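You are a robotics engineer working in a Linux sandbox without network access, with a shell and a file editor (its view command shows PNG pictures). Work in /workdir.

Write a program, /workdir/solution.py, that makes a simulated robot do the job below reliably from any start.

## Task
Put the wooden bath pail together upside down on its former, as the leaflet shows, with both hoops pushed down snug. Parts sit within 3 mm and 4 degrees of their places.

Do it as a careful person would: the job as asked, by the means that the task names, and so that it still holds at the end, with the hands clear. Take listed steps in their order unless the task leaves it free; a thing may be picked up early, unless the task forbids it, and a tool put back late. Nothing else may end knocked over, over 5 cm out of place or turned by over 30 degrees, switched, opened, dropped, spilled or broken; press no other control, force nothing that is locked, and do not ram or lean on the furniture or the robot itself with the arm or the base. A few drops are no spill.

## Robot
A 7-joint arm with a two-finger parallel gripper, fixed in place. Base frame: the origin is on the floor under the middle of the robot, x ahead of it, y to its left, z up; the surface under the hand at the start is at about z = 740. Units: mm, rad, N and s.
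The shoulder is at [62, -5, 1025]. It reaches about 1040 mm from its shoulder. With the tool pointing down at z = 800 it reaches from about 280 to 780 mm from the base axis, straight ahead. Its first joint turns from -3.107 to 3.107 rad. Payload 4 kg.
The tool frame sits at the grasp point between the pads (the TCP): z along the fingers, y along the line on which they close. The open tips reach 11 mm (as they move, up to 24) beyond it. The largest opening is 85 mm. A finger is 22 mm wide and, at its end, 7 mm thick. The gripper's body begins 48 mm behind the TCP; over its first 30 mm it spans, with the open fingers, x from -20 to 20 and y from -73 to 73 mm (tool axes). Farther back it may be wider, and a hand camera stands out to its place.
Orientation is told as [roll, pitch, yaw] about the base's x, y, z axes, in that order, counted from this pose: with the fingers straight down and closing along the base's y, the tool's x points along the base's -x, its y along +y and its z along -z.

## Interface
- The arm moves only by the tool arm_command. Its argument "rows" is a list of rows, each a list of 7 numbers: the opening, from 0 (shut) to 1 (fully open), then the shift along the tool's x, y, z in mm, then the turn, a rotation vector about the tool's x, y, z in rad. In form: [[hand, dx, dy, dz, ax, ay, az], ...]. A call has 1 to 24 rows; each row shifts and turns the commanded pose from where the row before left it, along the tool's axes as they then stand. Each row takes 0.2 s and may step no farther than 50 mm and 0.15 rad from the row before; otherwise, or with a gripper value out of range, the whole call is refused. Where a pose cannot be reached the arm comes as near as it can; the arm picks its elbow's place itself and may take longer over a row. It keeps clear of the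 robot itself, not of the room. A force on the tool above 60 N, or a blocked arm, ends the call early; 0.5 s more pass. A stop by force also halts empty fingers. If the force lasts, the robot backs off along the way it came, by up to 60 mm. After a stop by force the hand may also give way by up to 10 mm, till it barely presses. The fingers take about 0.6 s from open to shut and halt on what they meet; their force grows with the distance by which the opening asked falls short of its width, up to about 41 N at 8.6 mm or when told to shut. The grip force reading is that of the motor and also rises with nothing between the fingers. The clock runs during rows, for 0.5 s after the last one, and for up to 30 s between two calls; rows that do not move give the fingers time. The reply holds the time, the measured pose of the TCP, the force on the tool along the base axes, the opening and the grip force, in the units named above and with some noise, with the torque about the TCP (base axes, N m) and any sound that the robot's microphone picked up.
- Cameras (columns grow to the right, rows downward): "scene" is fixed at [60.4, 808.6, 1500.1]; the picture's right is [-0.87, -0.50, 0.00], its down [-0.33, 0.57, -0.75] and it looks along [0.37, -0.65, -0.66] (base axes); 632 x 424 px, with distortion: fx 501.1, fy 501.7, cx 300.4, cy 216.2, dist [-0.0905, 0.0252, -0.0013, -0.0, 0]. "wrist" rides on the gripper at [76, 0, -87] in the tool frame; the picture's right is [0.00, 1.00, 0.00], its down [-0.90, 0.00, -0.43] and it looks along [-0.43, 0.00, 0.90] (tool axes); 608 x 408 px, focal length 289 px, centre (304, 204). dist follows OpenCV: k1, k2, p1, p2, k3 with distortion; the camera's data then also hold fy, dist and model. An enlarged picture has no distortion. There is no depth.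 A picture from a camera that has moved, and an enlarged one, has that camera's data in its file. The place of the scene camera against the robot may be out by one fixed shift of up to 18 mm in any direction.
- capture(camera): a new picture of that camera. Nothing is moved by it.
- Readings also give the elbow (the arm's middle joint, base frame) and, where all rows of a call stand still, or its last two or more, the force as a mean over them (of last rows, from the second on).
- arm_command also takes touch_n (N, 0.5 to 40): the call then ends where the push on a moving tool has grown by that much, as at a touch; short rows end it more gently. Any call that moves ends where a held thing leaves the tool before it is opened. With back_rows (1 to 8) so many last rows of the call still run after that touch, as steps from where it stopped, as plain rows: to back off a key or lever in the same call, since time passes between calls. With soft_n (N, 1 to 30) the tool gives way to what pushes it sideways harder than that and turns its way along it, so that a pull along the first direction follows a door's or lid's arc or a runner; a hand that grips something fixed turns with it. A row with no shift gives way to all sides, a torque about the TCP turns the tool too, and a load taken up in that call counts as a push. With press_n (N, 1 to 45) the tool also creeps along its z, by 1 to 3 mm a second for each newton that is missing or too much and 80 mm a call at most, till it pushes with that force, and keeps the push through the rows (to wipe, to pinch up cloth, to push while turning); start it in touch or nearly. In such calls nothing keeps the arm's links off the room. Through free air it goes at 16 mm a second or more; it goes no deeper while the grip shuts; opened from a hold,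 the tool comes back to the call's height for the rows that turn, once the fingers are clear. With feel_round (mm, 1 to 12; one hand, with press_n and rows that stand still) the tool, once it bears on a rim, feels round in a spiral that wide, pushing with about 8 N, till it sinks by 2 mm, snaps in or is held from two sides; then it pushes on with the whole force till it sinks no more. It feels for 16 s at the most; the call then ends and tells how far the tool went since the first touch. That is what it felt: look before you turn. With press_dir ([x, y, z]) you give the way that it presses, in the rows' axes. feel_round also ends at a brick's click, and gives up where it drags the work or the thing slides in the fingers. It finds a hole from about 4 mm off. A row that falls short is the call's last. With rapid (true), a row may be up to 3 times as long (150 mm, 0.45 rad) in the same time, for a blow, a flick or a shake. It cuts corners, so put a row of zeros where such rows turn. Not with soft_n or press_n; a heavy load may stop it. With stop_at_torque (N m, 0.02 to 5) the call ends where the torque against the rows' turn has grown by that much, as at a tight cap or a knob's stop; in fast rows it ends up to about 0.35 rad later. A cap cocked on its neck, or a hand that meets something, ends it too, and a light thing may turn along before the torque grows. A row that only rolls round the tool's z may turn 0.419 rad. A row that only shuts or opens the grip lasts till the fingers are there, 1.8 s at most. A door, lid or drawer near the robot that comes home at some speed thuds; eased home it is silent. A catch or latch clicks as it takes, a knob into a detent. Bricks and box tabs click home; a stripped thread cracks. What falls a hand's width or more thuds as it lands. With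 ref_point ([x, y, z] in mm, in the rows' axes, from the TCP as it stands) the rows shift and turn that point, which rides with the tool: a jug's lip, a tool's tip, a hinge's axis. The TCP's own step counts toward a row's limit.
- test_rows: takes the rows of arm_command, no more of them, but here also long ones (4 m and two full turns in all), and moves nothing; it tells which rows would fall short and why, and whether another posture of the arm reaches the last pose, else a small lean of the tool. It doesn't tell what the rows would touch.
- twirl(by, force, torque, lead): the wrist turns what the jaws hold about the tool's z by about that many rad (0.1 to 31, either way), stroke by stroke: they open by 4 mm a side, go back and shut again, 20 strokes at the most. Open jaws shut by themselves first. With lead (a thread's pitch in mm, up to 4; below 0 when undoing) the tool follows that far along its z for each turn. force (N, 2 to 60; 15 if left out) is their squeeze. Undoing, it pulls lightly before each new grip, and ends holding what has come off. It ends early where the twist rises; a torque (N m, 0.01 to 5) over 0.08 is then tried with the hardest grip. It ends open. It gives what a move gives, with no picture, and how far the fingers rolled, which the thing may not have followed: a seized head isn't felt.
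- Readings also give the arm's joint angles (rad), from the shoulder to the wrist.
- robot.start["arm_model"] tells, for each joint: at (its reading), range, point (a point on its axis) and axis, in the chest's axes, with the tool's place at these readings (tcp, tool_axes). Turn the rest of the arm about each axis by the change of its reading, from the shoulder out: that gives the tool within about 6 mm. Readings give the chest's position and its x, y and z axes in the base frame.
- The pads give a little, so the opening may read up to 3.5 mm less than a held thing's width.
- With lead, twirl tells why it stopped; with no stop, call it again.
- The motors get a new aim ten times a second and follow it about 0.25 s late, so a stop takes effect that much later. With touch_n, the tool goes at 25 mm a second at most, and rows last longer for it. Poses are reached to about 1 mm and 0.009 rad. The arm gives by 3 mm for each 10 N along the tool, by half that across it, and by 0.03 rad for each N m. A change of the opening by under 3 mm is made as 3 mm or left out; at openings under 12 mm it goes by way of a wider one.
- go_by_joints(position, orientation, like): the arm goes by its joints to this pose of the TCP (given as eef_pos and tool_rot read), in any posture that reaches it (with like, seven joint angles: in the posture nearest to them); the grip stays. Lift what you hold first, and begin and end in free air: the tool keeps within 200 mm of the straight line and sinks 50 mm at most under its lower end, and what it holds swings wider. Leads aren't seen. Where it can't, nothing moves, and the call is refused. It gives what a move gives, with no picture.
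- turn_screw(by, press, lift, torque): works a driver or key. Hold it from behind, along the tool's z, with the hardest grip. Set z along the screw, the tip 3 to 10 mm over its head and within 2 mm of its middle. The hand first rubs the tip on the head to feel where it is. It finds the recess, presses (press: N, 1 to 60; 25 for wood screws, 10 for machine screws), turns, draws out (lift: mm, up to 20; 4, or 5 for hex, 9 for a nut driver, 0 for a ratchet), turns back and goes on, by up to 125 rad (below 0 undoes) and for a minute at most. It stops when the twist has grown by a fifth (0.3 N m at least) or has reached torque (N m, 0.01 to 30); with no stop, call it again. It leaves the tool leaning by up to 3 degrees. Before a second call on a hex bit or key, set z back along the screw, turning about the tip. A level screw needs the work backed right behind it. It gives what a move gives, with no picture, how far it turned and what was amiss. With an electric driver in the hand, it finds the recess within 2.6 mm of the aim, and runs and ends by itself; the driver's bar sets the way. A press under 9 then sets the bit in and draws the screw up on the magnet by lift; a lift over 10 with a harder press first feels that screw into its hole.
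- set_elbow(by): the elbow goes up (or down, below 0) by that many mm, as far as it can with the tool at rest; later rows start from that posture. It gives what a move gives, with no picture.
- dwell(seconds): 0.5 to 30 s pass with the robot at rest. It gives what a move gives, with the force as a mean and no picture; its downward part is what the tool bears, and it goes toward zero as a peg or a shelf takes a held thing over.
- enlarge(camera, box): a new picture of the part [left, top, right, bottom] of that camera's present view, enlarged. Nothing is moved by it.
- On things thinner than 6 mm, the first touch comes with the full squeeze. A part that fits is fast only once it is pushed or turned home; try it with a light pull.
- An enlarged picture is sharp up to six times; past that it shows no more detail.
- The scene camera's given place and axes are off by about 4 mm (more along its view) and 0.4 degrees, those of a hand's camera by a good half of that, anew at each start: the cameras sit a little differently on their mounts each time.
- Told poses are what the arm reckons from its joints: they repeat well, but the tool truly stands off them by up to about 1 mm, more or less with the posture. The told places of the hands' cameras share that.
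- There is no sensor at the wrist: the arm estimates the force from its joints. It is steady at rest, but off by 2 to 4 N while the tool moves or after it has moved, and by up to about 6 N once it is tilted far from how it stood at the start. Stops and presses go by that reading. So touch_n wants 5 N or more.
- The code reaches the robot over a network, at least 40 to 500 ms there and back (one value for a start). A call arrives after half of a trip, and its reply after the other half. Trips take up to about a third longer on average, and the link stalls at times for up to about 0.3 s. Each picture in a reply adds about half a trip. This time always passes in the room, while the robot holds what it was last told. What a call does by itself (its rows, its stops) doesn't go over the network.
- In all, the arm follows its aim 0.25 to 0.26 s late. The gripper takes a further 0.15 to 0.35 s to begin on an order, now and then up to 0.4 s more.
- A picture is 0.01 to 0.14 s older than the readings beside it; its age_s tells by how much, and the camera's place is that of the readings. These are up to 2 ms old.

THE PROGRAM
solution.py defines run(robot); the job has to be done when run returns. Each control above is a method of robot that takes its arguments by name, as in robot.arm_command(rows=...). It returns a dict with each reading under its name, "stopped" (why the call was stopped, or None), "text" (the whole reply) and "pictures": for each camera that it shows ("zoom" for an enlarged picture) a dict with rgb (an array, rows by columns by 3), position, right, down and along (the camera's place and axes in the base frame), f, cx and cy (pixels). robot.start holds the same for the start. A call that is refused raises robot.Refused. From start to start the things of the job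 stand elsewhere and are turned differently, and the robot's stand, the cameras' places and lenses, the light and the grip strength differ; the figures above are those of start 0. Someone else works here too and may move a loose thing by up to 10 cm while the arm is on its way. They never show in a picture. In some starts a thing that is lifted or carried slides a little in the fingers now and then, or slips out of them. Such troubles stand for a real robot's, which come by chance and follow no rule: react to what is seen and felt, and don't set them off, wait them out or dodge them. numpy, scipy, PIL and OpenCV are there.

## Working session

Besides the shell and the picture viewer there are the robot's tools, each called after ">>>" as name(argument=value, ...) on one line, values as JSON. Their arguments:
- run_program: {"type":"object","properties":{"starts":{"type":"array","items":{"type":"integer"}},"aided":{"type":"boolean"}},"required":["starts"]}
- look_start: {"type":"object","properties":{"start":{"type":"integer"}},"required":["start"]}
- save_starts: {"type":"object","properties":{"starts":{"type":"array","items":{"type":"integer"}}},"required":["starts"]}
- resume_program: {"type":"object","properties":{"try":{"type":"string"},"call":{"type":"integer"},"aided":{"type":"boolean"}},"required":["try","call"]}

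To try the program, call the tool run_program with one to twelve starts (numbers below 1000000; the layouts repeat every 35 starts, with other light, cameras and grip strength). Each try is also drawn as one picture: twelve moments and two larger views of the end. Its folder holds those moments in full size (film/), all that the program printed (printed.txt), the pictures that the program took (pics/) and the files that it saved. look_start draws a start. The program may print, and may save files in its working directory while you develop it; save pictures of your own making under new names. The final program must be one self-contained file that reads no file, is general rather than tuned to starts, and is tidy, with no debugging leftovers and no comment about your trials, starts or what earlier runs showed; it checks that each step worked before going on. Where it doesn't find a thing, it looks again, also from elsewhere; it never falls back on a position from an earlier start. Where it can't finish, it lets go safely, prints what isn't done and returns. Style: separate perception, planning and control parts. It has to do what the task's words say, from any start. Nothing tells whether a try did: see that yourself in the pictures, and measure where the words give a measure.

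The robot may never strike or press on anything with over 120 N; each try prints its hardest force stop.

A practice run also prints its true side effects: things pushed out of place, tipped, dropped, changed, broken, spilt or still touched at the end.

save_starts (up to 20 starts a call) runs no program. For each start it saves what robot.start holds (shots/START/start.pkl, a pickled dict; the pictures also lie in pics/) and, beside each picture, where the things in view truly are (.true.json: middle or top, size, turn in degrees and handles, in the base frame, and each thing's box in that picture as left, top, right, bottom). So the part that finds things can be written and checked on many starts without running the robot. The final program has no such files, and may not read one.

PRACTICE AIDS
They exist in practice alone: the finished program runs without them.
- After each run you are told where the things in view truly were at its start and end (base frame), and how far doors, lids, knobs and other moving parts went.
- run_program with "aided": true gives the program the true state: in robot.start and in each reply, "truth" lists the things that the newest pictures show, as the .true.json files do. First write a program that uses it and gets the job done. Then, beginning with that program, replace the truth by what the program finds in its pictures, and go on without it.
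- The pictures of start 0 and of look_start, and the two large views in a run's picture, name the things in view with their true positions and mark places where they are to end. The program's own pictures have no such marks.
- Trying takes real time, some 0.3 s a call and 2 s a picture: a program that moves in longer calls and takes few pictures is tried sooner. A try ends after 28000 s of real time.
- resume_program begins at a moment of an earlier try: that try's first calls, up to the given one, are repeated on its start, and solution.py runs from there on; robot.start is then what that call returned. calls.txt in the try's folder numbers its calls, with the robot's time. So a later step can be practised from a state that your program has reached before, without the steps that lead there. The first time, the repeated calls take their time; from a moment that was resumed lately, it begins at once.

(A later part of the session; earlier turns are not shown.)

View /workdir/v/m0.png

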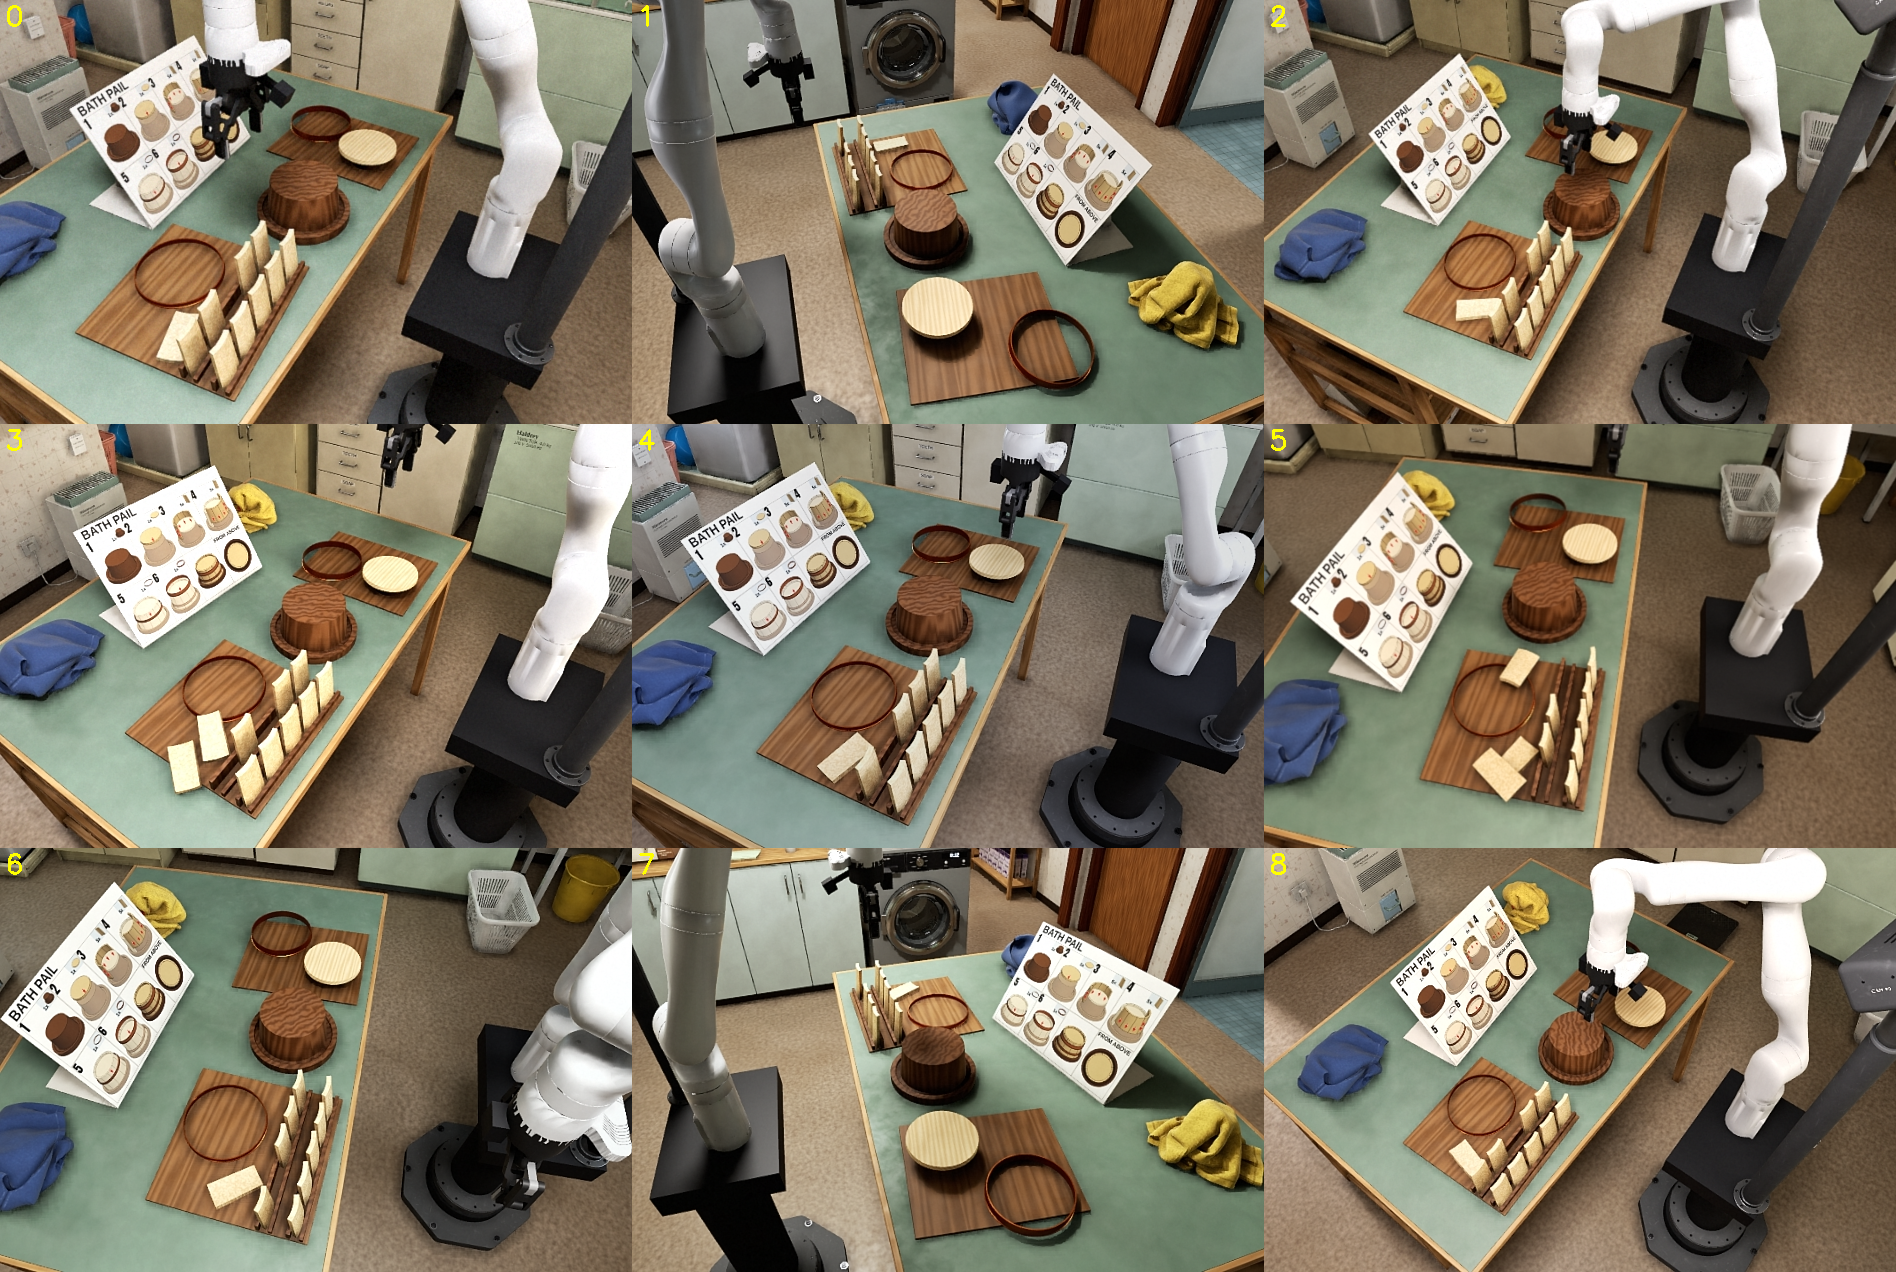

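View /workdir/v/w0.png

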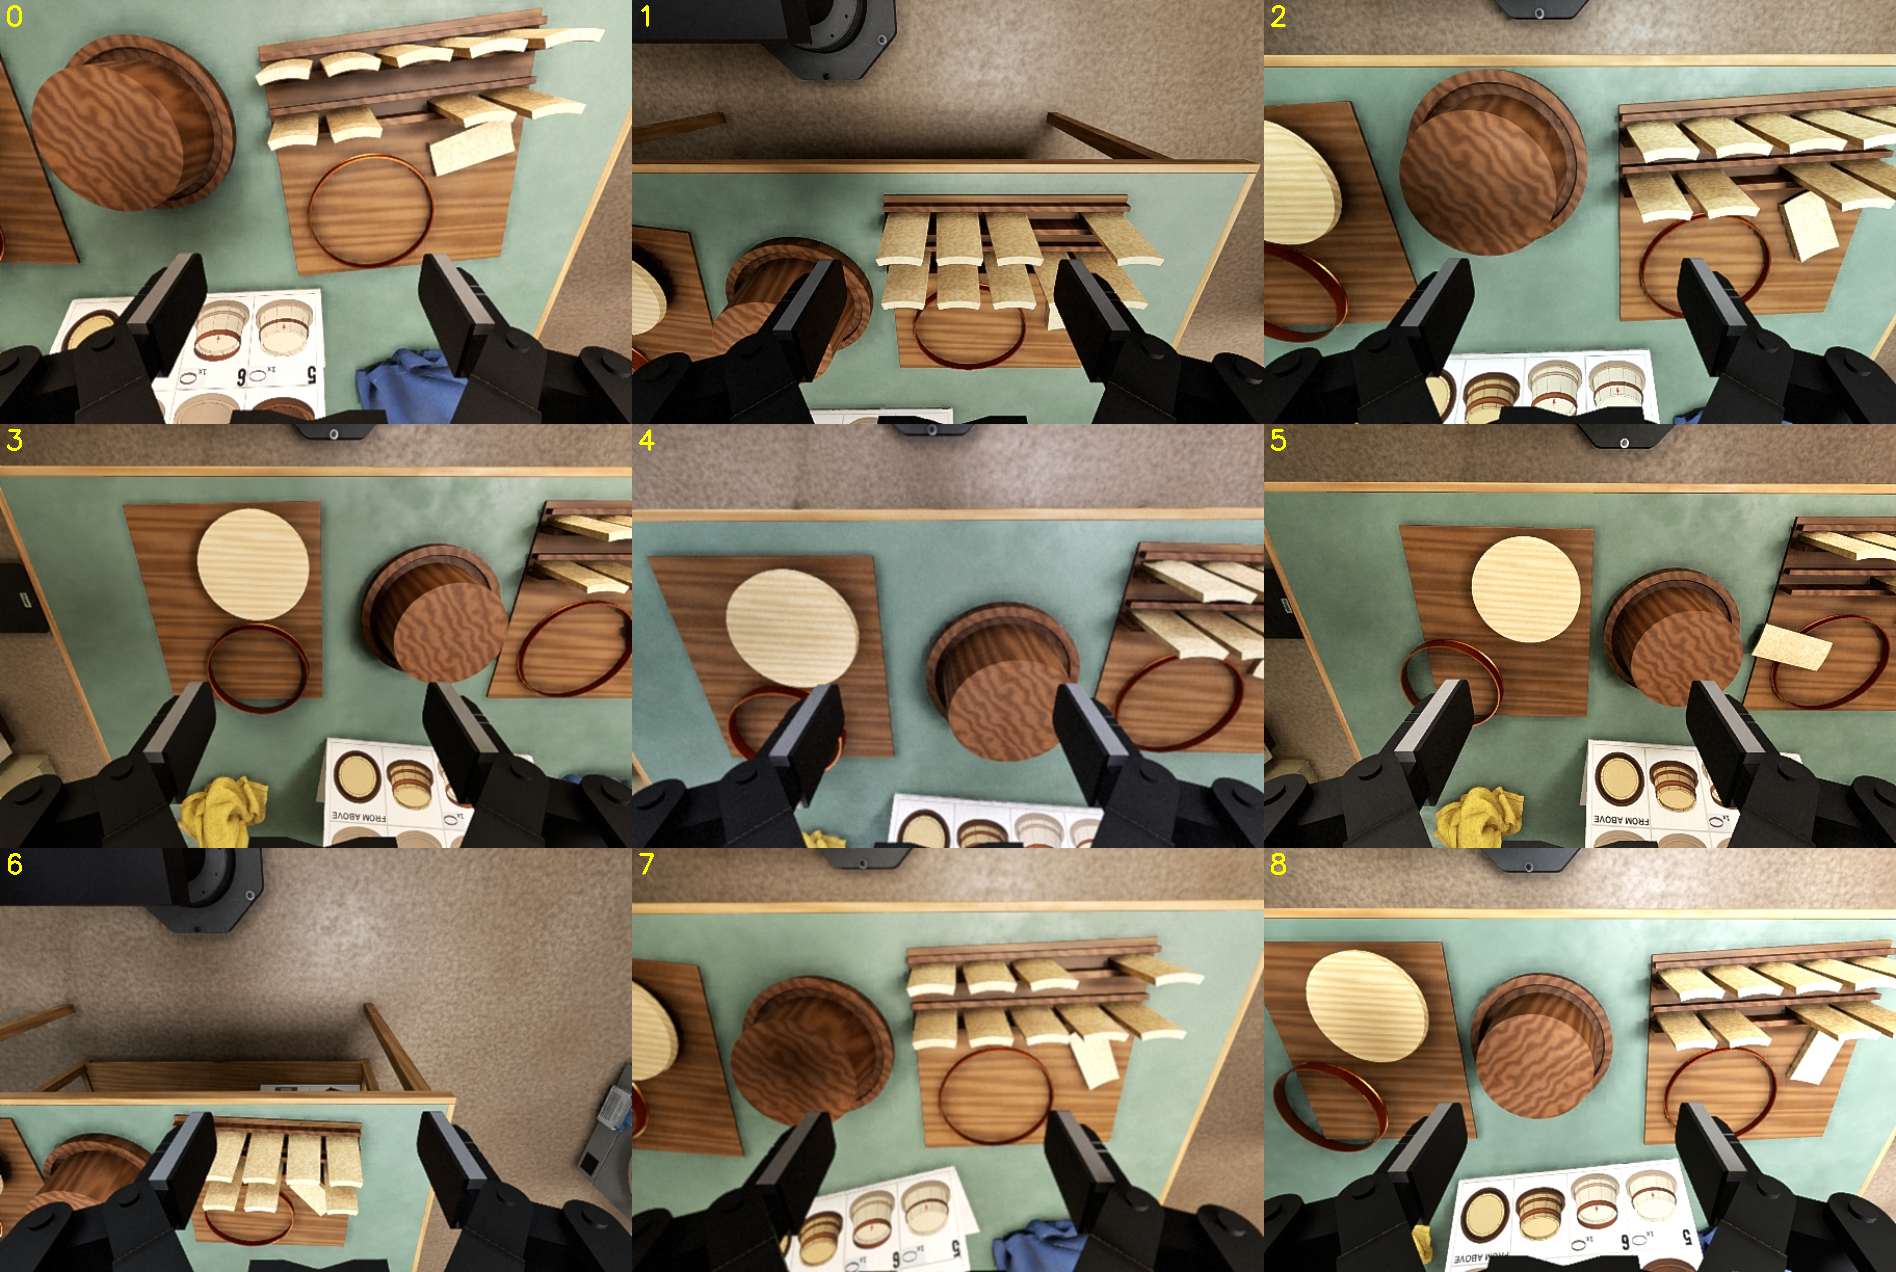

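```bash
cd /workdir; python3 - <<'E'
import json,pickle,numpy as np
for s in range(35):
    T=json.load(open(f'/workdir/shots/{s}/pics/000_scene.true.json'))['things']
    T2=json.load(open(f'/workdir/shots/{s}/pics/000_wrist.true.json'))['things']
    names=set(t['name'] for t in T)
    T+= [t for t in T2 if t['name'] not in names]
    print(s,' | '.join(f"{t['name'].replace('copper ','').replace('pail ','')} {int(t['centre'][0])},{int(t['centre'][1])},{int(t['centre'][2])} y{int(t['yaw'])}"+(f" t{t['tilt']}" if t['tilt'] else '') for t in T if t['name']!='pail stave' or t['tilt']>0))
print(set(k for t in T for k in t))
E
cat > solution.py <<'E'
import numpy as np
from scipy.spatial.transform import Rotation as Rot
R0=np.diag([-1.,1,-1])
def run(robot):
    st={'r':robot.start}
    def pose():
        r=st['r']; return np.array(r['eef_pos']),Rot.from_euler('xyz',r['tool_rot']).as_matrix()@R0
    def move(p,R,h=1):
        p0,Ra=pose(); p=np.array(p,float)
        rv=Rot.from_matrix(Ra.T@R).as_rotvec()
        n=int(max(1,np.ceil(np.linalg.norm(p-p0)/45),np.ceil(np.linalg.norm(rv)/0.14)))
        rows=[];Rc=Ra
        for i in range(n):
            rows.append([h,*(Rc.T@(p-p0)/n),*(rv/n)]); Rc=Rc@Rot.from_rotvec(rv/n).as_matrix()
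        for i in range(0,n,24): st['r']=robot.arm_command(rows=[list(map(float,r)) for r in rows[i:i+24]])
        print(st['r']['text'], list(st['r']['pictures']))
    def E(*a): return Rot.from_euler('xyz',a).as_matrix()@R0
    robot.enlarge(camera='scene',box=[60,30,270,230])
    move([620,60,1000],E(0,-0.5,0))
    robot.capture(camera='wrist')
    for b in [[150,50,450,250],[100,100,300,230],[300,100,500,230]]:
        robot.enlarge(camera='wrist',box=b)
    robot.enlarge(camera='scene',box=[60,30,270,230])
    robot.enlarge(camera='scene',box=[240,150,360,250])
    robot.enlarge(camera='scene',box=[150,220,310,400])
    robot.enlarge(camera='scene',box=[270,95,420,195])
E
```

```text
0 former 470,60,789 y-96 | bottom 429,-194,791 y-91 | stave 490,470,752 y112 t95 | thin hoop 591,348,752 y-83 | broad hoop 609,-287,756 y-158 | stave rack 521,380,758 y-83
1 former 509,164,789 y-91 | bottom 462,-75,791 y-98 | stave 516,563,752 y-178 t95 | thin hoop 571,420,752 y-90 | broad hoop 657,-215,756 y27 t4 | stave rack 505,460,758 y-90
2 former 469,17,789 y-96 | bottom 481,-232,791 y-87 | stave 552,416,752 y31 t95 | thin hoop 624,291,752 y-86 | broad hoop 667,-328,756 y142 | stave rack 556,327,758 y-86
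3 former 552,113,789 y82 | bottom 472,-145,791 y-89 | stave 561,562,752 y-39 t95 | stave 556,484,758 y-103 t88 | thin hoop 621,370,752 y-90 | broad hoop 657,-160,756 y7 | hoop board 558,-189,763 y-89
4 former 614,114,789 y-97 | bottom 531,-140,791 y-90 | stave 606,517,752 y-110 t95 | thin hoop 670,378,752 y-92 | broad hoop 718,-207,756 y126 | hoop board 615,-185,763 y-90
5 former 566,-4,789 y-91 | bottom 485,-218,791 y-91 | stave 564,434,762 y114 t84 | stave 544,402,752 y-119 t95 | stave 582,187,763 y-112 t73 | thin hoop 621,270,752 y-90 | broad hoop 662,-364,756 y16 t4 | hoop board 570,-265,763 y-91
6 former 623,7,789 y-89 | bottom 566,-212,791 y-90 | stave 658,394,752 y38 t95 | thin hoop 717,261,752 y-93 | broad hoop 730,-336,756 y-168
7 former 542,71,789 y-89 | bottom 493,-171,791 y-96 | stave 554,470,752 y-152 t95 | thin hoop 629,331,752 y-88 | broad hoop 624,-314,756 y-16 | stave rack 562,369,758 y-88
8 former 535,98,789 y-2 | bottom 470,-120,791 y-90 | stave 547,521,752 y-11 t95 | thin hoop 629,385,752 y-87 | broad hoop 650,-257,756 y119 t4 | stave rack 561,421,758 y-87
9 former 460,-41,789 y101 | bottom 434,-299,791 y-88 | stave 506,310,760 y154 t79 | stave 500,405,752 y114 t95 | stave 479,203,752 y-94 t95 | thin hoop 606,259,752 y8 | broad hoop 584,-316,756 y-103 | hoop board 520,-341,763 y-88
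10 former 606,-49,789 y-93 | bottom 536,-319,791 y-89 | stave 650,165,753 y-179 t95 | stave 610,105,754 y-124 t86 | thin hoop 682,342,752 y170 | broad hoop 725,-391,756 y-166 | stave rack 602,283,758 y-92
11 former 626,11,789 y-84 | bottom 545,-257,791 y-82 | stave 617,424,752 y-5 t95 | thin hoop 663,263,752 y-176 | broad hoop 722,-250,756 y-163
12 former 598,112,789 y-93 | bottom 516,-129,791 y-87 | thin hoop 704,414,752 y148 | broad hoop 721,-227,756 y-150 | hoop board 603,-169,763 y-87
13 former 582,-40,789 y-91 | bottom 467,-311,791 y-91 | stave 552,377,752 y90 t95 | thin hoop 638,227,752 y-91 | broad hoop 621,-360,756 y-38 | hoop board 551,-357,763 y-91
14 former 517,111,789 y-97 | bottom 452,-141,791 y-97 | thin hoop 601,424,752 y-24 | broad hoop 648,-251,756 y-30 | hoop board 530,-196,763 y-97
15 former 668,59,789 y-84 | bottom 576,-177,791 y-93 | stave 617,511,752 y-108 t95 | thin hoop 726,356,752 y15 | broad hoop 790,-311,755 y83 t3
16 former 670,15,789 y-84 | bottom 568,-220,791 y-95 | stave 659,469,749 y128 t85 | thin hoop 732,354,752 y89 | broad hoop 750,-357,756 y-13 t4 | hoop board 649,-272,763 y-95
17 former 570,-3,789 y-88 | bottom 468,-249,791 y-95 | stave 562,416,752 y-76 t95 | thin hoop 621,270,752 y-90 | broad hoop 657,-323,756 y-174 | stave rack 555,310,758 y-90
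18 former 524,19,789 y172 | bottom 526,-215,791 y-91 | stave 620,477,751 y-84 t101 | thin hoop 678,306,752 y20 | broad hoop 718,-230,756 y-105 | stave rack 605,310,758 y-90
19 former 669,52,789 y-92 | bottom 578,-190,791 y-84 | stave 639,455,752 y124 t95 | thin hoop 787,404,752 y1 | broad hoop 722,-202,756 y25 | stave rack 653,370,758 y-86
20 former 613,62,789 y-81 | bottom 544,-229,791 y-84 | stave 612,440,752 y90 t95 | stave 434,139,746 y88 t95 | stave 590,529,768 y23 t62 | thin hoop 694,320,752 y-91 | broad hoop 696,-249,756 y171
21 former 624,-40,789 y-94 | bottom 508,-278,791 y-90 | stave 441,90,756 y-92 t86 | stave 613,372,752 y81 t95 | thin hoop 686,230,752 y-87 | broad hoop 704,-305,756 y89 | stave rack 617,267,758 y-87
22 former 519,65,789 y11 | bottom 474,-209,791 y-81 | stave 565,508,752 y-85 t95 | thin hoop 625,337,752 y-88 | broad hoop 651,-301,756 y91 | stave rack 557,375,758 y-88
23 former 555,61,789 y-92 | bottom 486,-236,791 y-92 | stave 542,492,752 y-96 t95 | thin hoop 663,341,752 y103 | broad hoop 646,-256,756 y-91 | stave rack 557,377,758 y-85
24 former 531,101,789 y-83 | bottom 446,-143,791 y-90 | stave 567,537,752 y-107 t95 | thin hoop 644,381,752 y-78 | broad hoop 645,-244,756 y-99 | stave rack 555,411,758 y-88 | hoop board 531,-188,763 y-90
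25 former 573,57,789 y-90 | bottom 512,-176,791 y-106 | stave 439,514,790 y8 t29 | stave 567,513,752 y-98 t95 | thin hoop 674,316,752 y23 | broad hoop 655,-225,756 y96 | stave rack 572,367,758 y-88
26 former 618,117,789 y-91 | bottom 510,-125,791 y-89 | stave 577,559,752 y-70 t95 | stave 503,499,794 y176 t16 | stave 651,485,752 y-162 t95 | stave 527,532,796 y179 t4 | stave 525,469,796 y179 t2 | thin hoop 664,364,752 y-91 | broad hoop 697,-140,756 y-167
27 former 671,-39,789 y-87 | bottom 568,-288,791 y-88 | stave 668,310,762 y-168 t74 | thin hoop 765,330,752 y-3 | broad hoop 756,-386,756 y-169 | hoop board 655,-331,763 y-88
28 former 581,2,789 y-94 | bottom 519,-249,791 y-89 | stave 593,449,752 y88 t95 | thin hoop 719,338,752 y-74 | broad hoop 699,-363,756 y-134
29 former 570,165,789 y-90 | bottom 457,-103,791 y-94 | stave 524,613,752 y-79 t95 | stave 611,410,762 y35 t95 | stave 527,525,757 y62 t89 | stave 513,345,752 y85 t95 | thin hoop 676,439,752 y90 | broad hoop 681,-131,756 y97 | stave rack 542,474,758 y-89
30 former 670,-53,789 y-92 | bottom 616,-322,791 y-88 | stave 653,386,752 y33 t95 | thin hoop 714,228,752 y-93 | broad hoop 745,-341,756 y-63
31 former 618,-46,789 y-87 | bottom 570,-282,791 y-89 | stave 671,373,752 y106 t95 | thin hoop 771,211,752 y146 | broad hoop 589,-411,756 y171 | stave rack 655,260,758 y-90
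32 former 550,-46,789 y-91 | bottom 492,-272,791 y-95 | stave 562,351,752 y98 t95 | thin hoop 619,218,752 y-90 | broad hoop 663,-382,756 y-16 | stave rack 553,258,758 y-90
33 former 480,3,789 y-95 | bottom 408,-234,791 y-91 | stave 587,417,752 y152 t95 | stave 512,348,761 y134 t79 | stave 517,394,766 y105 t77 | thin hoop 590,285,752 y-88 | broad hoop 628,-306,756 y-80 | stave rack 523,323,758 y-88
34 former 487,107,789 y-96 | bottom 403,-136,791 y-89 | stave 509,552,752 y-47 t95 | thin hoop 613,382,752 y-122 | broad hoop 568,-254,756 y-162 | hoop board 489,-179,763 y-89
{'name', 'size', 'foot_top_z', 'box', 'tilt', 'centre', 'yaw'}
```

>>> run_program(starts=[0], aided=true)

```text
start 0: the program ran to its end; ended at 7 s after 10 calls; force stops 0; side effects: none; picture: runs/004_start0/film.png
truly, at the start (base frame, mm): pail former middle [470.0, 60.0, 789.0], turned -96.0 degrees; pail bottom middle [429.0, -194.0, 791.0], turned -91.0 degrees; pail stave middle [371.0, 489.0, 796.0], turned -173.0 degrees; pail stave middle [378.0, 426.0, 796.0], turned -173.0 degrees; pail stave middle [386.0, 364.0, 796.0], turned -173.0 degrees; pail stave middle [393.0, 301.0, 796.0], turned -173.0 degrees; pail stave middle [401.0, 239.0, 796.0], turned -173.0 degrees; pail stave middle [430.0, 496.0, 796.0], turned -173.0 degrees; pail stave middle [438.0, 434.0, 796.0], turned -173.0 degrees; pail stave middle [490.0, 470.0, 752.0], turned 112.0 degrees; pail stave middle [453.0, 308.0, 796.0], turned -173.0 degrees; pail stave middle [460.0, 246.0, 796.0], turned -173.0 degrees; thin copper hoop middle [591.0, 348.0, 752.0], turned -83.0 degrees; broad copper hoop middle [609.0, -287.0, 756.0], turned -158.0 degrees; stave rack middle [521.0,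 380.0, 758.0], turned -83.0 degrees
truly, at the end (base frame, mm): pail former middle [470.0, 60.0, 789.0], turned -96.0 degrees; pail bottom middle [429.0, -194.0, 791.0], turned -91.0 degrees; pail stave middle [371.0, 489.0, 796.0], turned -173.0 degrees; pail stave middle [378.0, 426.0, 796.0], turned -173.0 degrees; pail stave middle [386.0, 364.0, 796.0], turned -173.0 degrees; pail stave middle [393.0, 301.0, 796.0], turned -173.0 degrees; pail stave middle [401.0, 239.0, 796.0], turned -173.0 degrees; pail stave middle [430.0, 496.0, 796.0], turned -173.0 degrees; pail stave middle [438.0, 434.0, 796.0], turned -173.0 degrees; pail stave middle [490.0, 470.0, 752.0], turned 112.0 degrees; pail stave middle [453.0, 308.0, 796.0], turned -173.0 degrees; pail stave middle [460.0, 246.0, 796.0], turned -173.0 degrees; thin copper hoop middle [591.0, 348.0, 752.0], turned -83.0 degrees; broad copper hoop middle [609.0, -287.0, 756.0], turned -158.0 degrees; bath pail leaflet middle [838.0, 72.0, 873.0], turned -87.0 degrees; hoop board middle [513.0, -240.0, 763.0], turned -91.0 degrees
t: 2.6
eef_pos: [619.7, 60.3, 999.9]
tool_rot: [-0.002, -0.501, 0.002]
contact_force: [-1.1, -0.4, 1.3]
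wrist_torque: [0.15, -0.21, 0.13]
grip_width: 85.1
grasp_force: 0.2
joint angles: [-0.023, 0.351, -0.225, 1.724, 0.286, 0.595, 2.775]
elbow: [203.0, -9.0, 1420.0]
joints allow a turn about the tool's z of: [6.283, -0.873]
chest position: [0.1, 0.1, 1024.8]
chest axes: [[1.0, -0.0001, 0.0], [0.0001, 1.0, 0.0], [0.0, 0.0, 1.0]] []
```

```bash
cd /workdir; ls -R runs/004_start0; cat runs/004_start0/calls.txt; cat runs/004_start0/pics/*zoom*.json | head -c 1200
```

```text
runs/004_start0:
calls.txt
film
film.png
pics
printed.txt
solution.py

runs/004_start0/film:
00_0s.png
01_0s.png
02_0s.png
03_5s.png
04_5s.png
05_5s.png
06_5s.png
07_5s.png
08_5s.png
09_7s.png
10_7s.png
11_7s.png

runs/004_start0/pics:
000_scene.json
000_scene.png
000_wrist.json
000_wrist.png
001_zoom.json
001_zoom.png
003_wrist.json
003_wrist.png
004_zoom.json
004_zoom.png
005_zoom.json
005_zoom.png
006_zoom.json
006_zoom.png
007_zoom.json
007_zoom.png
008_zoom.json
008_zoom.png
010_zoom.json
010_zoom.png
011_zoom.json
011_zoom.png
1 0.2 s enlarge
2 2.6 s arm_command
3 2.9 s capture
4 3.4 s enlarge
5 3.9 s enlarge
6 4.4 s enlarge
7 4.8 s enlarge
8 5.3 s enlarge
9 5.8 s enlarge
10 6.3 s enlarge
{"position": [60.4, 808.6, 1500.1], "right": [-0.8667, -0.4988, 0.0], "down": [-0.3291, 0.5718, -0.7515], "along": [0.3749, -0.6513, -0.6598], "f": 1025.6, "cx": 600.8, "cy": 392.0, "age_s": 0.099}{"position": [510.4, 60.1, 1039.8], "right": [-0.0008, 1.0, -0.0013], "down": [0.5849, 0.0015, 0.8111], "along": [0.8111, -0.0001, -0.5849], "f": 586.5, "cx": 312.1, "cy": 313.4, "age_s": 0.028}{"position": [510.3, 60.1, 1039.7], "right": [-0.0008, 1.0, -0.0013], "down": [0.5851, 0.0014, 0.811], "along": [0.811, -0.0001, -0.5851], "f": 879.8, "cx": 620.2, "cy": 322.6, "age_s": 0.029}{"position": [510.3, 60.1, 1039.7], "right":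 [-0.0008, 1.0, -0.0012], "down": [0.5851, 0.0014, 0.811], "along": [0.811, -0.0001, -0.5851], "f": 879.8, "cx": 12.2, "cy": 322.6, "age_s": 0.041}{"position": [60.4, 808.6, 1500.1], "right": [-0.8667, -0.4988, 0.0], "down": [-0.3291, 0.5718, -0.7515], "along": [0.3749, -0.6513, -0.6598], "f": 1025.6, "cx": 600.8, "cy": 392.0, "age_s": 0.07}{"position": [60.4, 808.6, 1500.1], "right": [-0.8667, -0.4988, 0.0], "down": [-0.3291, 0.5718, -0.7515], "along": [0.3749, -0.6513, -0.6598], "f": 2110.5, "cx": 317.6, "cy": 278.9, "age_s": 0.081}{"position": [60.4, 808.6, 1500.1
```

View /workdir/runs/004_start0/film.png

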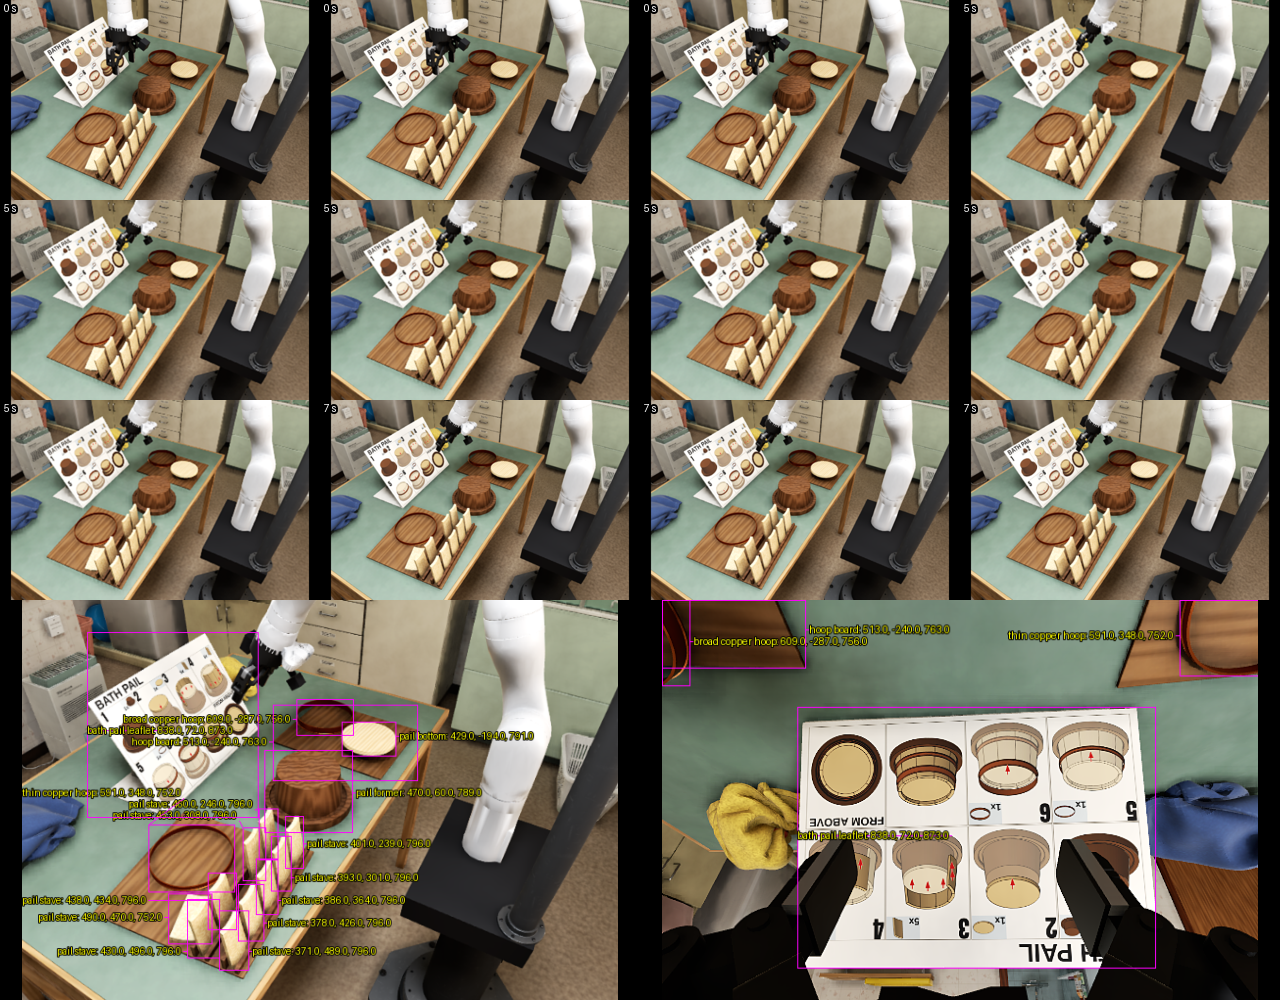

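```bash
cd /workdir; python3 - <<'E'
import cv2,numpy as np
p='runs/004_start0/pics/'
ims=[cv2.imread(p+f'{i:03d}_zoom.png') for i in (4,5,6,7,8,10,11)]
print([i.shape for i in ims])
def pad(i): 
    o=np.zeros((430,640,3),np.uint8); o[:i.shape[0],:i.shape[1]]=i; return o
for k in range(3): ims[k]=ims[k][::-1,::-1]
ims=[pad(i) for i in ims]+[np.zeros((430,640,3),np.uint8)]*2
cv2.imwrite('v/a.png',np.vstack([np.hstack(ims[i:i+3]) for i in (0,3,6)]))
E
```

```text
[(408, 608, 3), (408, 608, 3), (408, 608, 3), (421, 632, 3), (421, 632, 3), (421, 632, 3), (421, 632, 3)]
```

View /workdir/v/a.png

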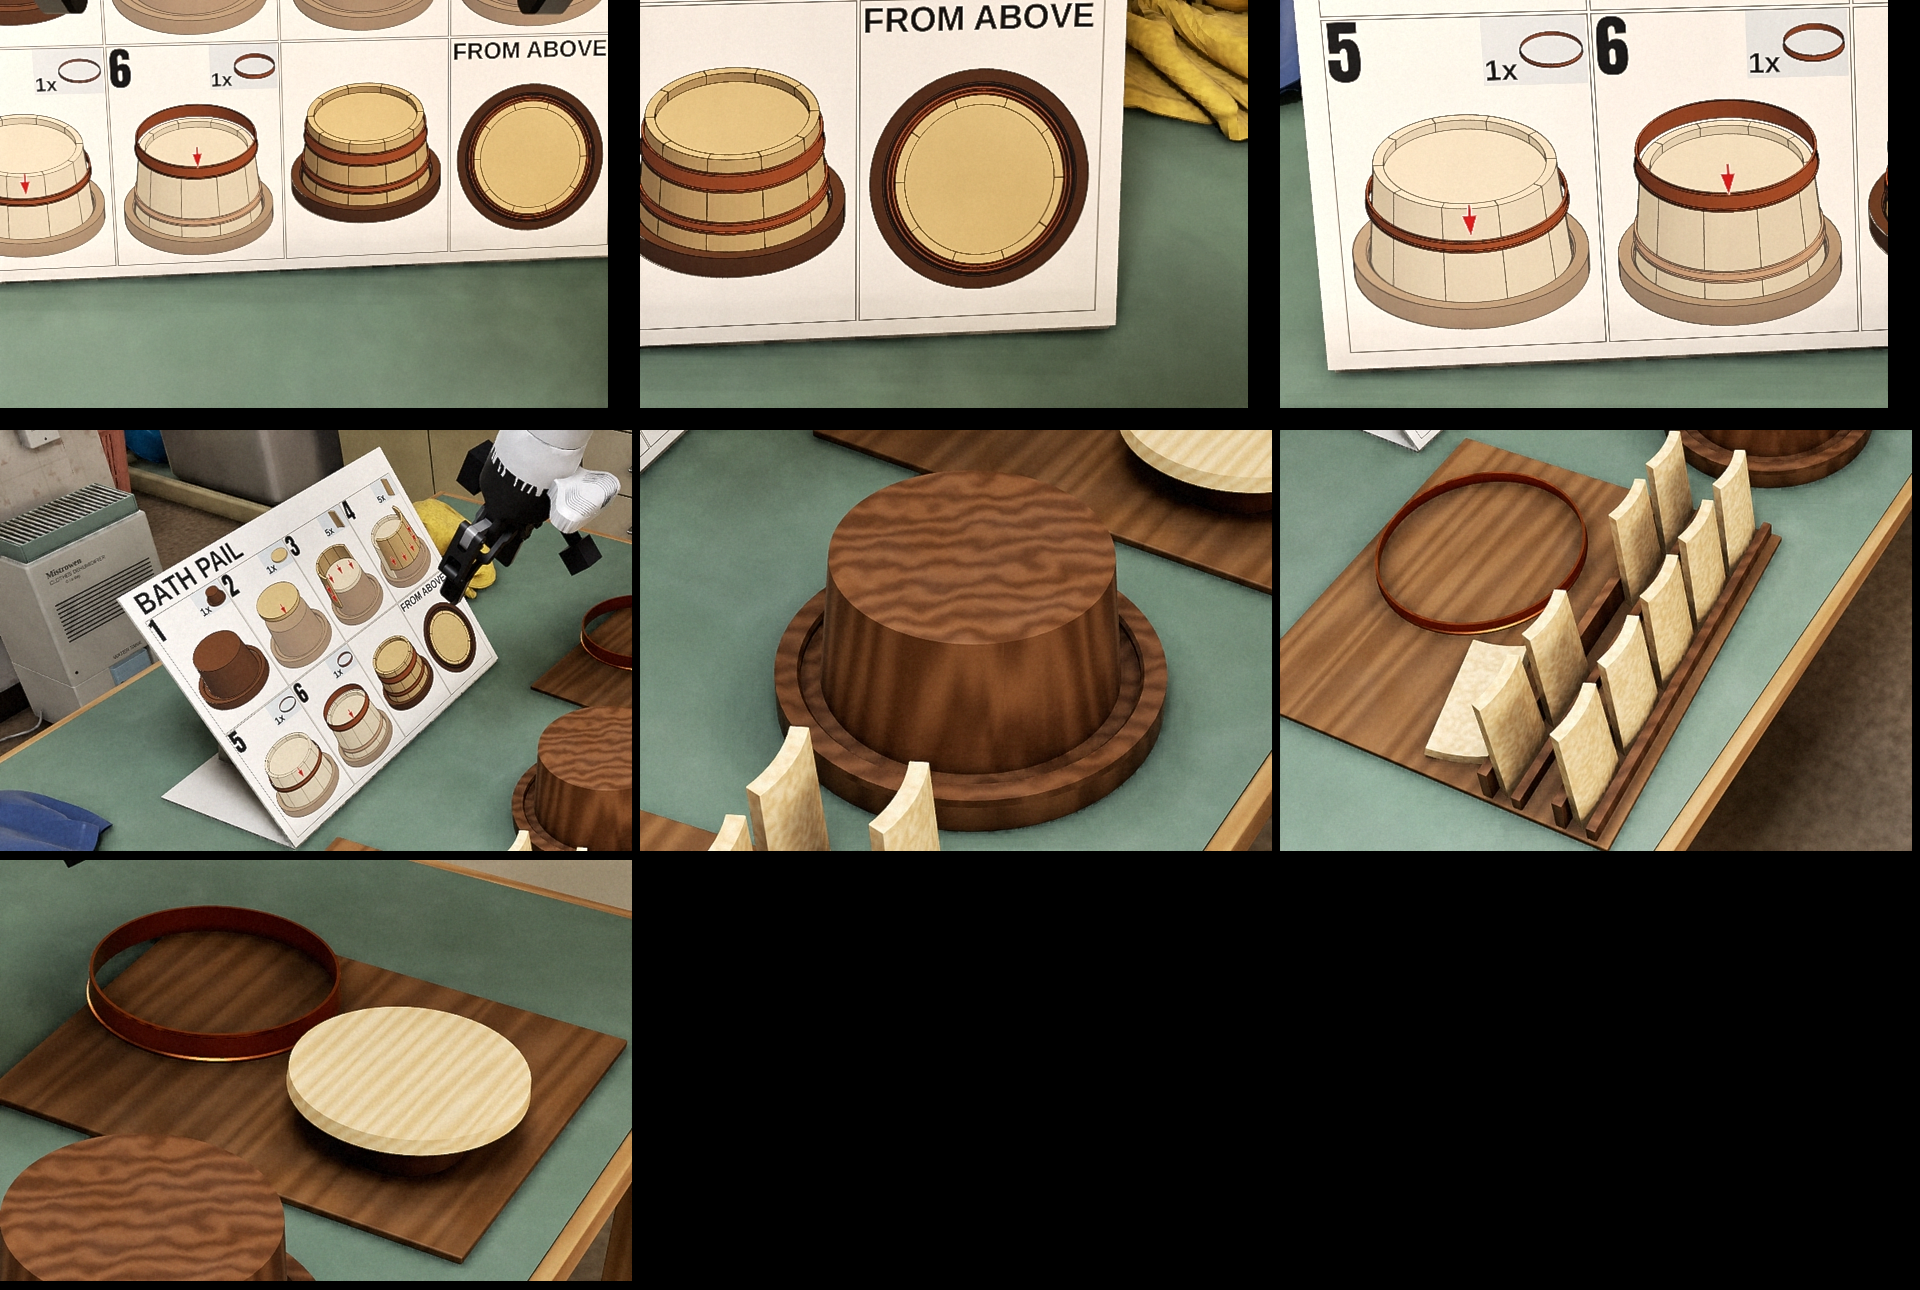

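```bash
mkdir -p /workdir/dev && cd /workdir && python3 - <<'E'
import pickle,numpy as np
from scipy.spatial.transform import Rotation as Rot
R0=np.diag([-1.,1,-1])
for s in range(0,35,3):
    d=pickle.load(open(f'shots/{s}/start.pkl','rb'))
    R=Rot.from_euler('xyz',d['tool_rot']).as_matrix()@R0
    w=d['pictures']['wrist']
    print(s,d['eef_pos'],d['tool_rot'],d['joint angles'],np.round(R.T@(w['position']-d['eef_pos']),1),np.round(R.T@w['along'],4),np.round(R.T@w['right'],4),round(d['pictures']['scene']['f']))
E
cat > dev/lib0.py <<'E'
import numpy as np, pickle, json
from scipy.spatial.transform import Rotation as Rot
R0=np.diag([-1.,1,-1])
CAM_P=np.array([76.5,0,-87.4]); CAM_R=np.array([[0,1,0],[-0.9029,0,-0.4299],[-0.4299,0,0.9029]]).T
def E(*a): return Rot.from_euler('xyz',a).as_matrix()@R0
def unit(v): v=np.array(v,float); return v/np.linalg.norm(v)
def look(cam,target,down):
    z=unit(np.array(target,float)-cam); x=unit(np.cross(down,z)); y=np.cross(z,x)
    R=np.c_[x,y,z]@CAM_R.T; R=Rot.from_matrix(R).as_matrix()
    return np.array(cam)-R@CAM_P,R
class Dev:
    def __init__(s,robot): s.robot=robot; s.r=robot.start; s.h=1.0; s.log=[]
    def pose(s):
        r=s.r; return np.array(r['eef_pos']),Rot.from_euler('xyz',r['tool_rot']).as_matrix()@R0
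    def move(s,p,R,h=None,step=45,rstep=0.14,**kw):
        if h is not None: s.h=h
        p0,Ra=s.pose(); p=np.array(p,float)
        rv=Rot.from_matrix(Ra.T@R).as_rotvec()
        n=int(max(1,np.ceil(np.linalg.norm(p-p0)/step),np.ceil(np.linalg.norm(rv)/rstep)))
        rows=[];Rc=Ra
        for i in range(n):
            rows.append([s.h,*(Rc.T@(p-p0)/n),*(rv/n)]); Rc=Rc@Rot.from_rotvec(rv/n).as_matrix()
        for i in range(0,n,24):
            s.r=s.robot.arm_command(rows=[list(map(float,r)) for r in rows[i:i+24]],**kw)
            if s.r['stopped']: break
        p1,R1=s.pose()
        print('move',np.round(p,1),'err',np.round(p1-p,1),np.round(Rot.from_matrix(R1@R.T).as_rotvec(),3),'q',s.r['joint angles'],'F',s.r['contact_force'],s.r['grip_width'],s.r['stopped'])
    def joints(s,p,R,like=None):
        kw={} if like is None else dict(like=list(map(float,like)))
        try:
            s.r=s.robot.go_by_joints(position=list(map(float,p)),orientation=list(map(float,Rot.from_matrix(R@R0.T).as_euler('xyz'))),**kw)
        except s.robot.Refused as e: print('refused',e); return False
        p1,R1=s.pose()
        print('joints',np.round(p,1),'err',np.round(p1-p,1),np.round(Rot.from_matrix(R1@R.T).as_rotvec(),3),'q',s.r['joint angles'],'t',s.r['t'],s.r['stopped'])
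        return True
    def pic(s,name,cam='wrist',box=None):
        r=s.robot.capture(camera=cam) if box is None else s.robot.enlarge(camera=cam,box=[int(b) for b in box])
        p=r['pictures'][cam if box is None else 'zoom']
        s.log.append(dict(name=name,pic=p,eef=r['eef_pos'],rot=r['tool_rot'],truth=r.get('truth'),q=r['joint angles'],w=r['grip_width']))
        return p
    def save(s,f): pickle.dump(s.log,open(f,'wb'))
E
cat > dev/e1.py <<'E'
def run(robot):
    d=Dev(robot)
    F=np.array([470,60,800.])
    X=np.array([1.,0,0]); Z=np.array([0,0,1.])
    def view(name,cam,t,down,boxes=()):
        p,R=look(np.array(cam,float),t,down)
        d.move(p,R); robot.dwell(seconds=0.5)
        d.pic(name)
        for b in boxes: d.pic(name+'z',box=b)
    # leaflet top row
    view('leaf',[620,60,1130],[870,72,900],Z,[[160,120,310,220],[300,120,450,220]])
    view('ftop',[470,60,1100],[505,60,840],X,[[154,60,454,262]])
    view('fside',[290,60,1000],[520,60,810],Z,[[154,50,454,252]])
    view('rack',[420,360,1080],[460,360,800],X,[[154,60,454,262]])
    view('rack2',[400,620,1010],[420,420,800],Z,[[154,60,454,262]])
    view('thin',[560,348,1050],[625,348,750],X,[[174,80,434,254]])
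    print(robot.test_rows(rows=[[1,0,0,0,0,0,3.0],[1,0,0,-400,0,0,0]]))
    d.move([470,60,1050],E(0,0,-0.5))
    view('disc',[429,-194,1060],[460,-225,790],unit([1,-1,0]),[[174,80,434,254]])
    view('broad',[570,-260,1050],[630,-310,750],unit([1,-1,0]),[[174,80,434,254]])
    d.move([470,60,1050],E(0,0,-0.5))
    d.move([450,200,1000],E(0,0,-0.52))
    for h in (1,0.6,0.3,0):
        d.move([450,200,1000],E(0,0,-0.52),h=h); d.r=robot.dwell(seconds=1)
        d.pic(f'g{h}')
    d.save('e1.pkl')
E
cat dev/lib0.py dev/e1.py > solution.py
```

```text
0 [472.6, 267.9, 1055.7] [0.0, 0.0, 0.0] [0.389, 0.464, -0.309, 1.246, 0.138, 1.452, 2.457] [ 76.7  -0.1 -87.5] [-0.4299  0.0013  0.9029] [ 6.0e-04  1.0e+00 -1.1e-03] 501
3 [455.9, -61.7, 1104.3] [0.0, 0.0, 0.0] [0.166, 0.211, 0.415, 1.447, -0.084, 1.503, -2.894] [ 76.2  -0.4 -87.5] [-4.316e-01 -9.000e-04  9.021e-01] [-9.e-04  1.e+00  5.e-04] 465
6 [258.9, 394.6, 1074.3] [0.0, 0.0, -0.002] [1.1, 0.314, -0.002, 1.389, 0.0, 1.438, 2.039] [ 76.2  -0.6 -87.6] [-4.291e-01  3.000e-04  9.032e-01] [-2.e-04  1.e+00 -4.e-04] 466
9 [425.0, -175.5, 1121.7] [0.0, 0.0, 0.0] [-0.086, 0.223, 0.483, 1.381, -0.103, 1.562, -2.581] [ 76.1  -0.4 -87.7] [-0.4295  0.0011  0.903 ] [ 3.0e-04  1.0e+00 -1.1e-03] 445
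12 [435.2, 56.9, 1063.7] [0.0, 0.0, 0.0] [-0.728, 0.412, -1.265, 1.585, 0.396, 1.436, 2.574] [ 76.2   0.  -87.6] [-4.314e-01  4.000e-04  9.022e-01] [0.001 1.    0.   ] 466
15 [378.2, 207.7, 1115.3] [-0.002, 0.0, 0.002] [0.19, 0.188, -0.482, 1.449, 0.089, 1.525, 2.475] [ 76.   -0.2 -87.8] [-4.310e-01  4.000e-04  9.023e-01] [-4.e-04  1.e+00 -7.e-04] 508
18 [429.3, 165.2, 1028.6] [0.0, 0.0, 0.0] [-0.066, 0.318, -0.653, 1.607, 0.199, 1.283, 2.524] [ 76.1  -0.4 -87.6] [-4.306e-01 -2.000e-04  9.025e-01] [-1.2e-03  1.0e+00 -5.0e-04] 389
21 [420.6, 185.0, 1080.1] [0.0, 0.0, 0.002] [0.051, 0.274, -0.565, 1.475, 0.147, 1.436, 2.525] [ 76.1  -0.2 -87.5] [-4.291e-01 -1.000e-04  9.033e-01] [-2.e-03  1.e+00 -9.e-04] 449
24 [437.6, 141.4, 1045.7] [0.0, 0.0, 0.0] [-0.379, 0.419, -1.073, 1.562, 0.372, 1.382, 2.412] [ 76.2  -0.4 -87.4] [-4.305e-01 -3.000e-04  9.026e-01] [-8.e-04  1.e+00 -1.e-04] 543
27 [434.2, -225.8, 1050.6] [0.0, 0.0, 0.0] [-0.11, 0.34, 0.621, 1.484, -0.199, 1.382, -2.4] [ 76.   -0.4 -87.6] [-0.4308 -0.0012  0.9025] [-5.0e-04  1.0e+00  1.1e-03] 499
30 [398.9, -197.7, 1123.7] [0.002, 0.0, -0.002] [-0.124, 0.192, 0.518, 1.414, -0.096, 1.56, -2.506] [ 76.1  -0.4 -87.4] [-0.4297 -0.0012  0.903 ] [6.0e-04 1.0e+00 1.6e-03] 543
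33 [328.9, 321.8, 1074.8] [0.002, -0.002, 0.002] [0.887, 0.258, 0.019, 1.463, -0.005, 1.419, 2.276] [ 76.   -0.3 -87.8] [-0.4297 -0.0023  0.903 ] [-3.1e-03  1.0e+00  9.0e-04] 476
```

>>> run_program(starts=[0], aided=true)

```text
start 0: the program crashed; ended at 4 s after 3 calls; force stops 0; side effects: none; picture: runs/005_start0/film.png
truly, at the start (base frame, mm): pail former middle [470.0, 60.0, 789.0], turned -96.0 degrees; pail bottom middle [429.0, -194.0, 791.0], turned -91.0 degrees; pail stave middle [371.0, 489.0, 796.0], turned -173.0 degrees; pail stave middle [378.0, 426.0, 796.0], turned -173.0 degrees; pail stave middle [386.0, 364.0, 796.0], turned -173.0 degrees; pail stave middle [393.0, 301.0, 796.0], turned -173.0 degrees; pail stave middle [401.0, 239.0, 796.0], turned -173.0 degrees; pail stave middle [430.0, 496.0, 796.0], turned -173.0 degrees; pail stave middle [438.0, 434.0, 796.0], turned -173.0 degrees; pail stave middle [490.0, 470.0, 752.0], turned 112.0 degrees; pail stave middle [453.0, 308.0, 796.0], turned -173.0 degrees; pail stave middle [460.0, 246.0, 796.0], turned -173.0 degrees; thin copper hoop middle [591.0, 348.0, 752.0], turned -83.0 degrees; broad copper hoop middle [609.0, -287.0, 756.0], turned -158.0 degrees; stave rack middle [521.0, 380.0, 758.0], turned -83.0 degrees
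truly, at the end (base frame, mm): pail former middle [470.0, 60.0, 789.0], turned -96.0 degrees; pail bottom middle [429.0, -194.0, 791.0], turned -91.0 degrees; pail stave middle [371.0, 489.0, 796.0], turned -173.0 degrees; pail stave middle [378.0, 426.0, 796.0], turned -173.0 degrees; pail stave middle [386.0, 364.0, 796.0], turned -173.0 degrees; pail stave middle [393.0, 301.0, 796.0], turned -173.0 degrees; pail stave middle [401.0, 239.0, 796.0], turned -173.0 degrees; pail stave middle [430.0, 496.0, 796.0], turned -173.0 degrees; pail stave middle [438.0, 434.0, 796.0], turned -173.0 degrees; pail stave middle [490.0, 470.0, 752.0], turned 112.0 degrees; pail stave middle [453.0, 308.0, 796.0], turned -173.0 degrees; pail stave middle [460.0, 246.0, 796.0], turned -173.0 degrees; thin copper hoop middle [591.0, 348.0, 752.0], turned -83.0 degrees; broad copper hoop middle [609.0, -287.0, 756.0], turned -158.0 degrees; bath pail leaflet middle [838.0, 72.0, 873.0], turned -87.0 degrees
move [ 723.5   65.  1077.5] err [ 1.1 -0.4 -0.7] [-0.     0.004  0.001] q [-0.026, 0.623, -0.279, 0.981, 0.225, 1.183, 2.972] F [-0.8, -0.1, 0.3] 85.1 None
Traceback (most recent call last):
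  File "solution.py", line 52, in run
    view('leaf',[620,60,1130],[870,72,900],Z,[[160,120,310,220],[300,120,450,220]])
    ~~~~^^^^^^^^^^^^^^^^^^^^^^^^^^^^^^^^^^^^^^^^^^^^^^^^^^^^^^^^^^^^^^^^^^^^^^^^^^^
  File "solution.py", line 49, in view
    d.pic(name)
    ~~~~~^^^^^^
  File "solution.py", line 39, in pic
    s.log.append(dict(name=name,pic=p,eef=r['eef_pos'],rot=r['tool_rot'],truth=r.get('truth'),q=r['joint angles'],w=r['grip_width']))
                                          ~^^^^^^^^^^^
KeyError: 'eef_pos'
```

```bash
cd /workdir; sed -i "s/eef=r\['eef_pos'\],rot=r\['tool_rot'\],truth=r.get('truth'),q=r\['joint angles'\],w=r\['grip_width'\]/eef=s.r['eef_pos'],rot=s.r['tool_rot'],truth=r.get('truth'),q=s.r['joint angles'],w=s.r['grip_width']/" dev/lib0.py; sed -i 's/robot.dwell(seconds=0.5)/d.r=robot.dwell(seconds=0.5)/' dev/e1.py; cat dev/lib0.py dev/e1.py > solution.py
```

```text
(no output)
```

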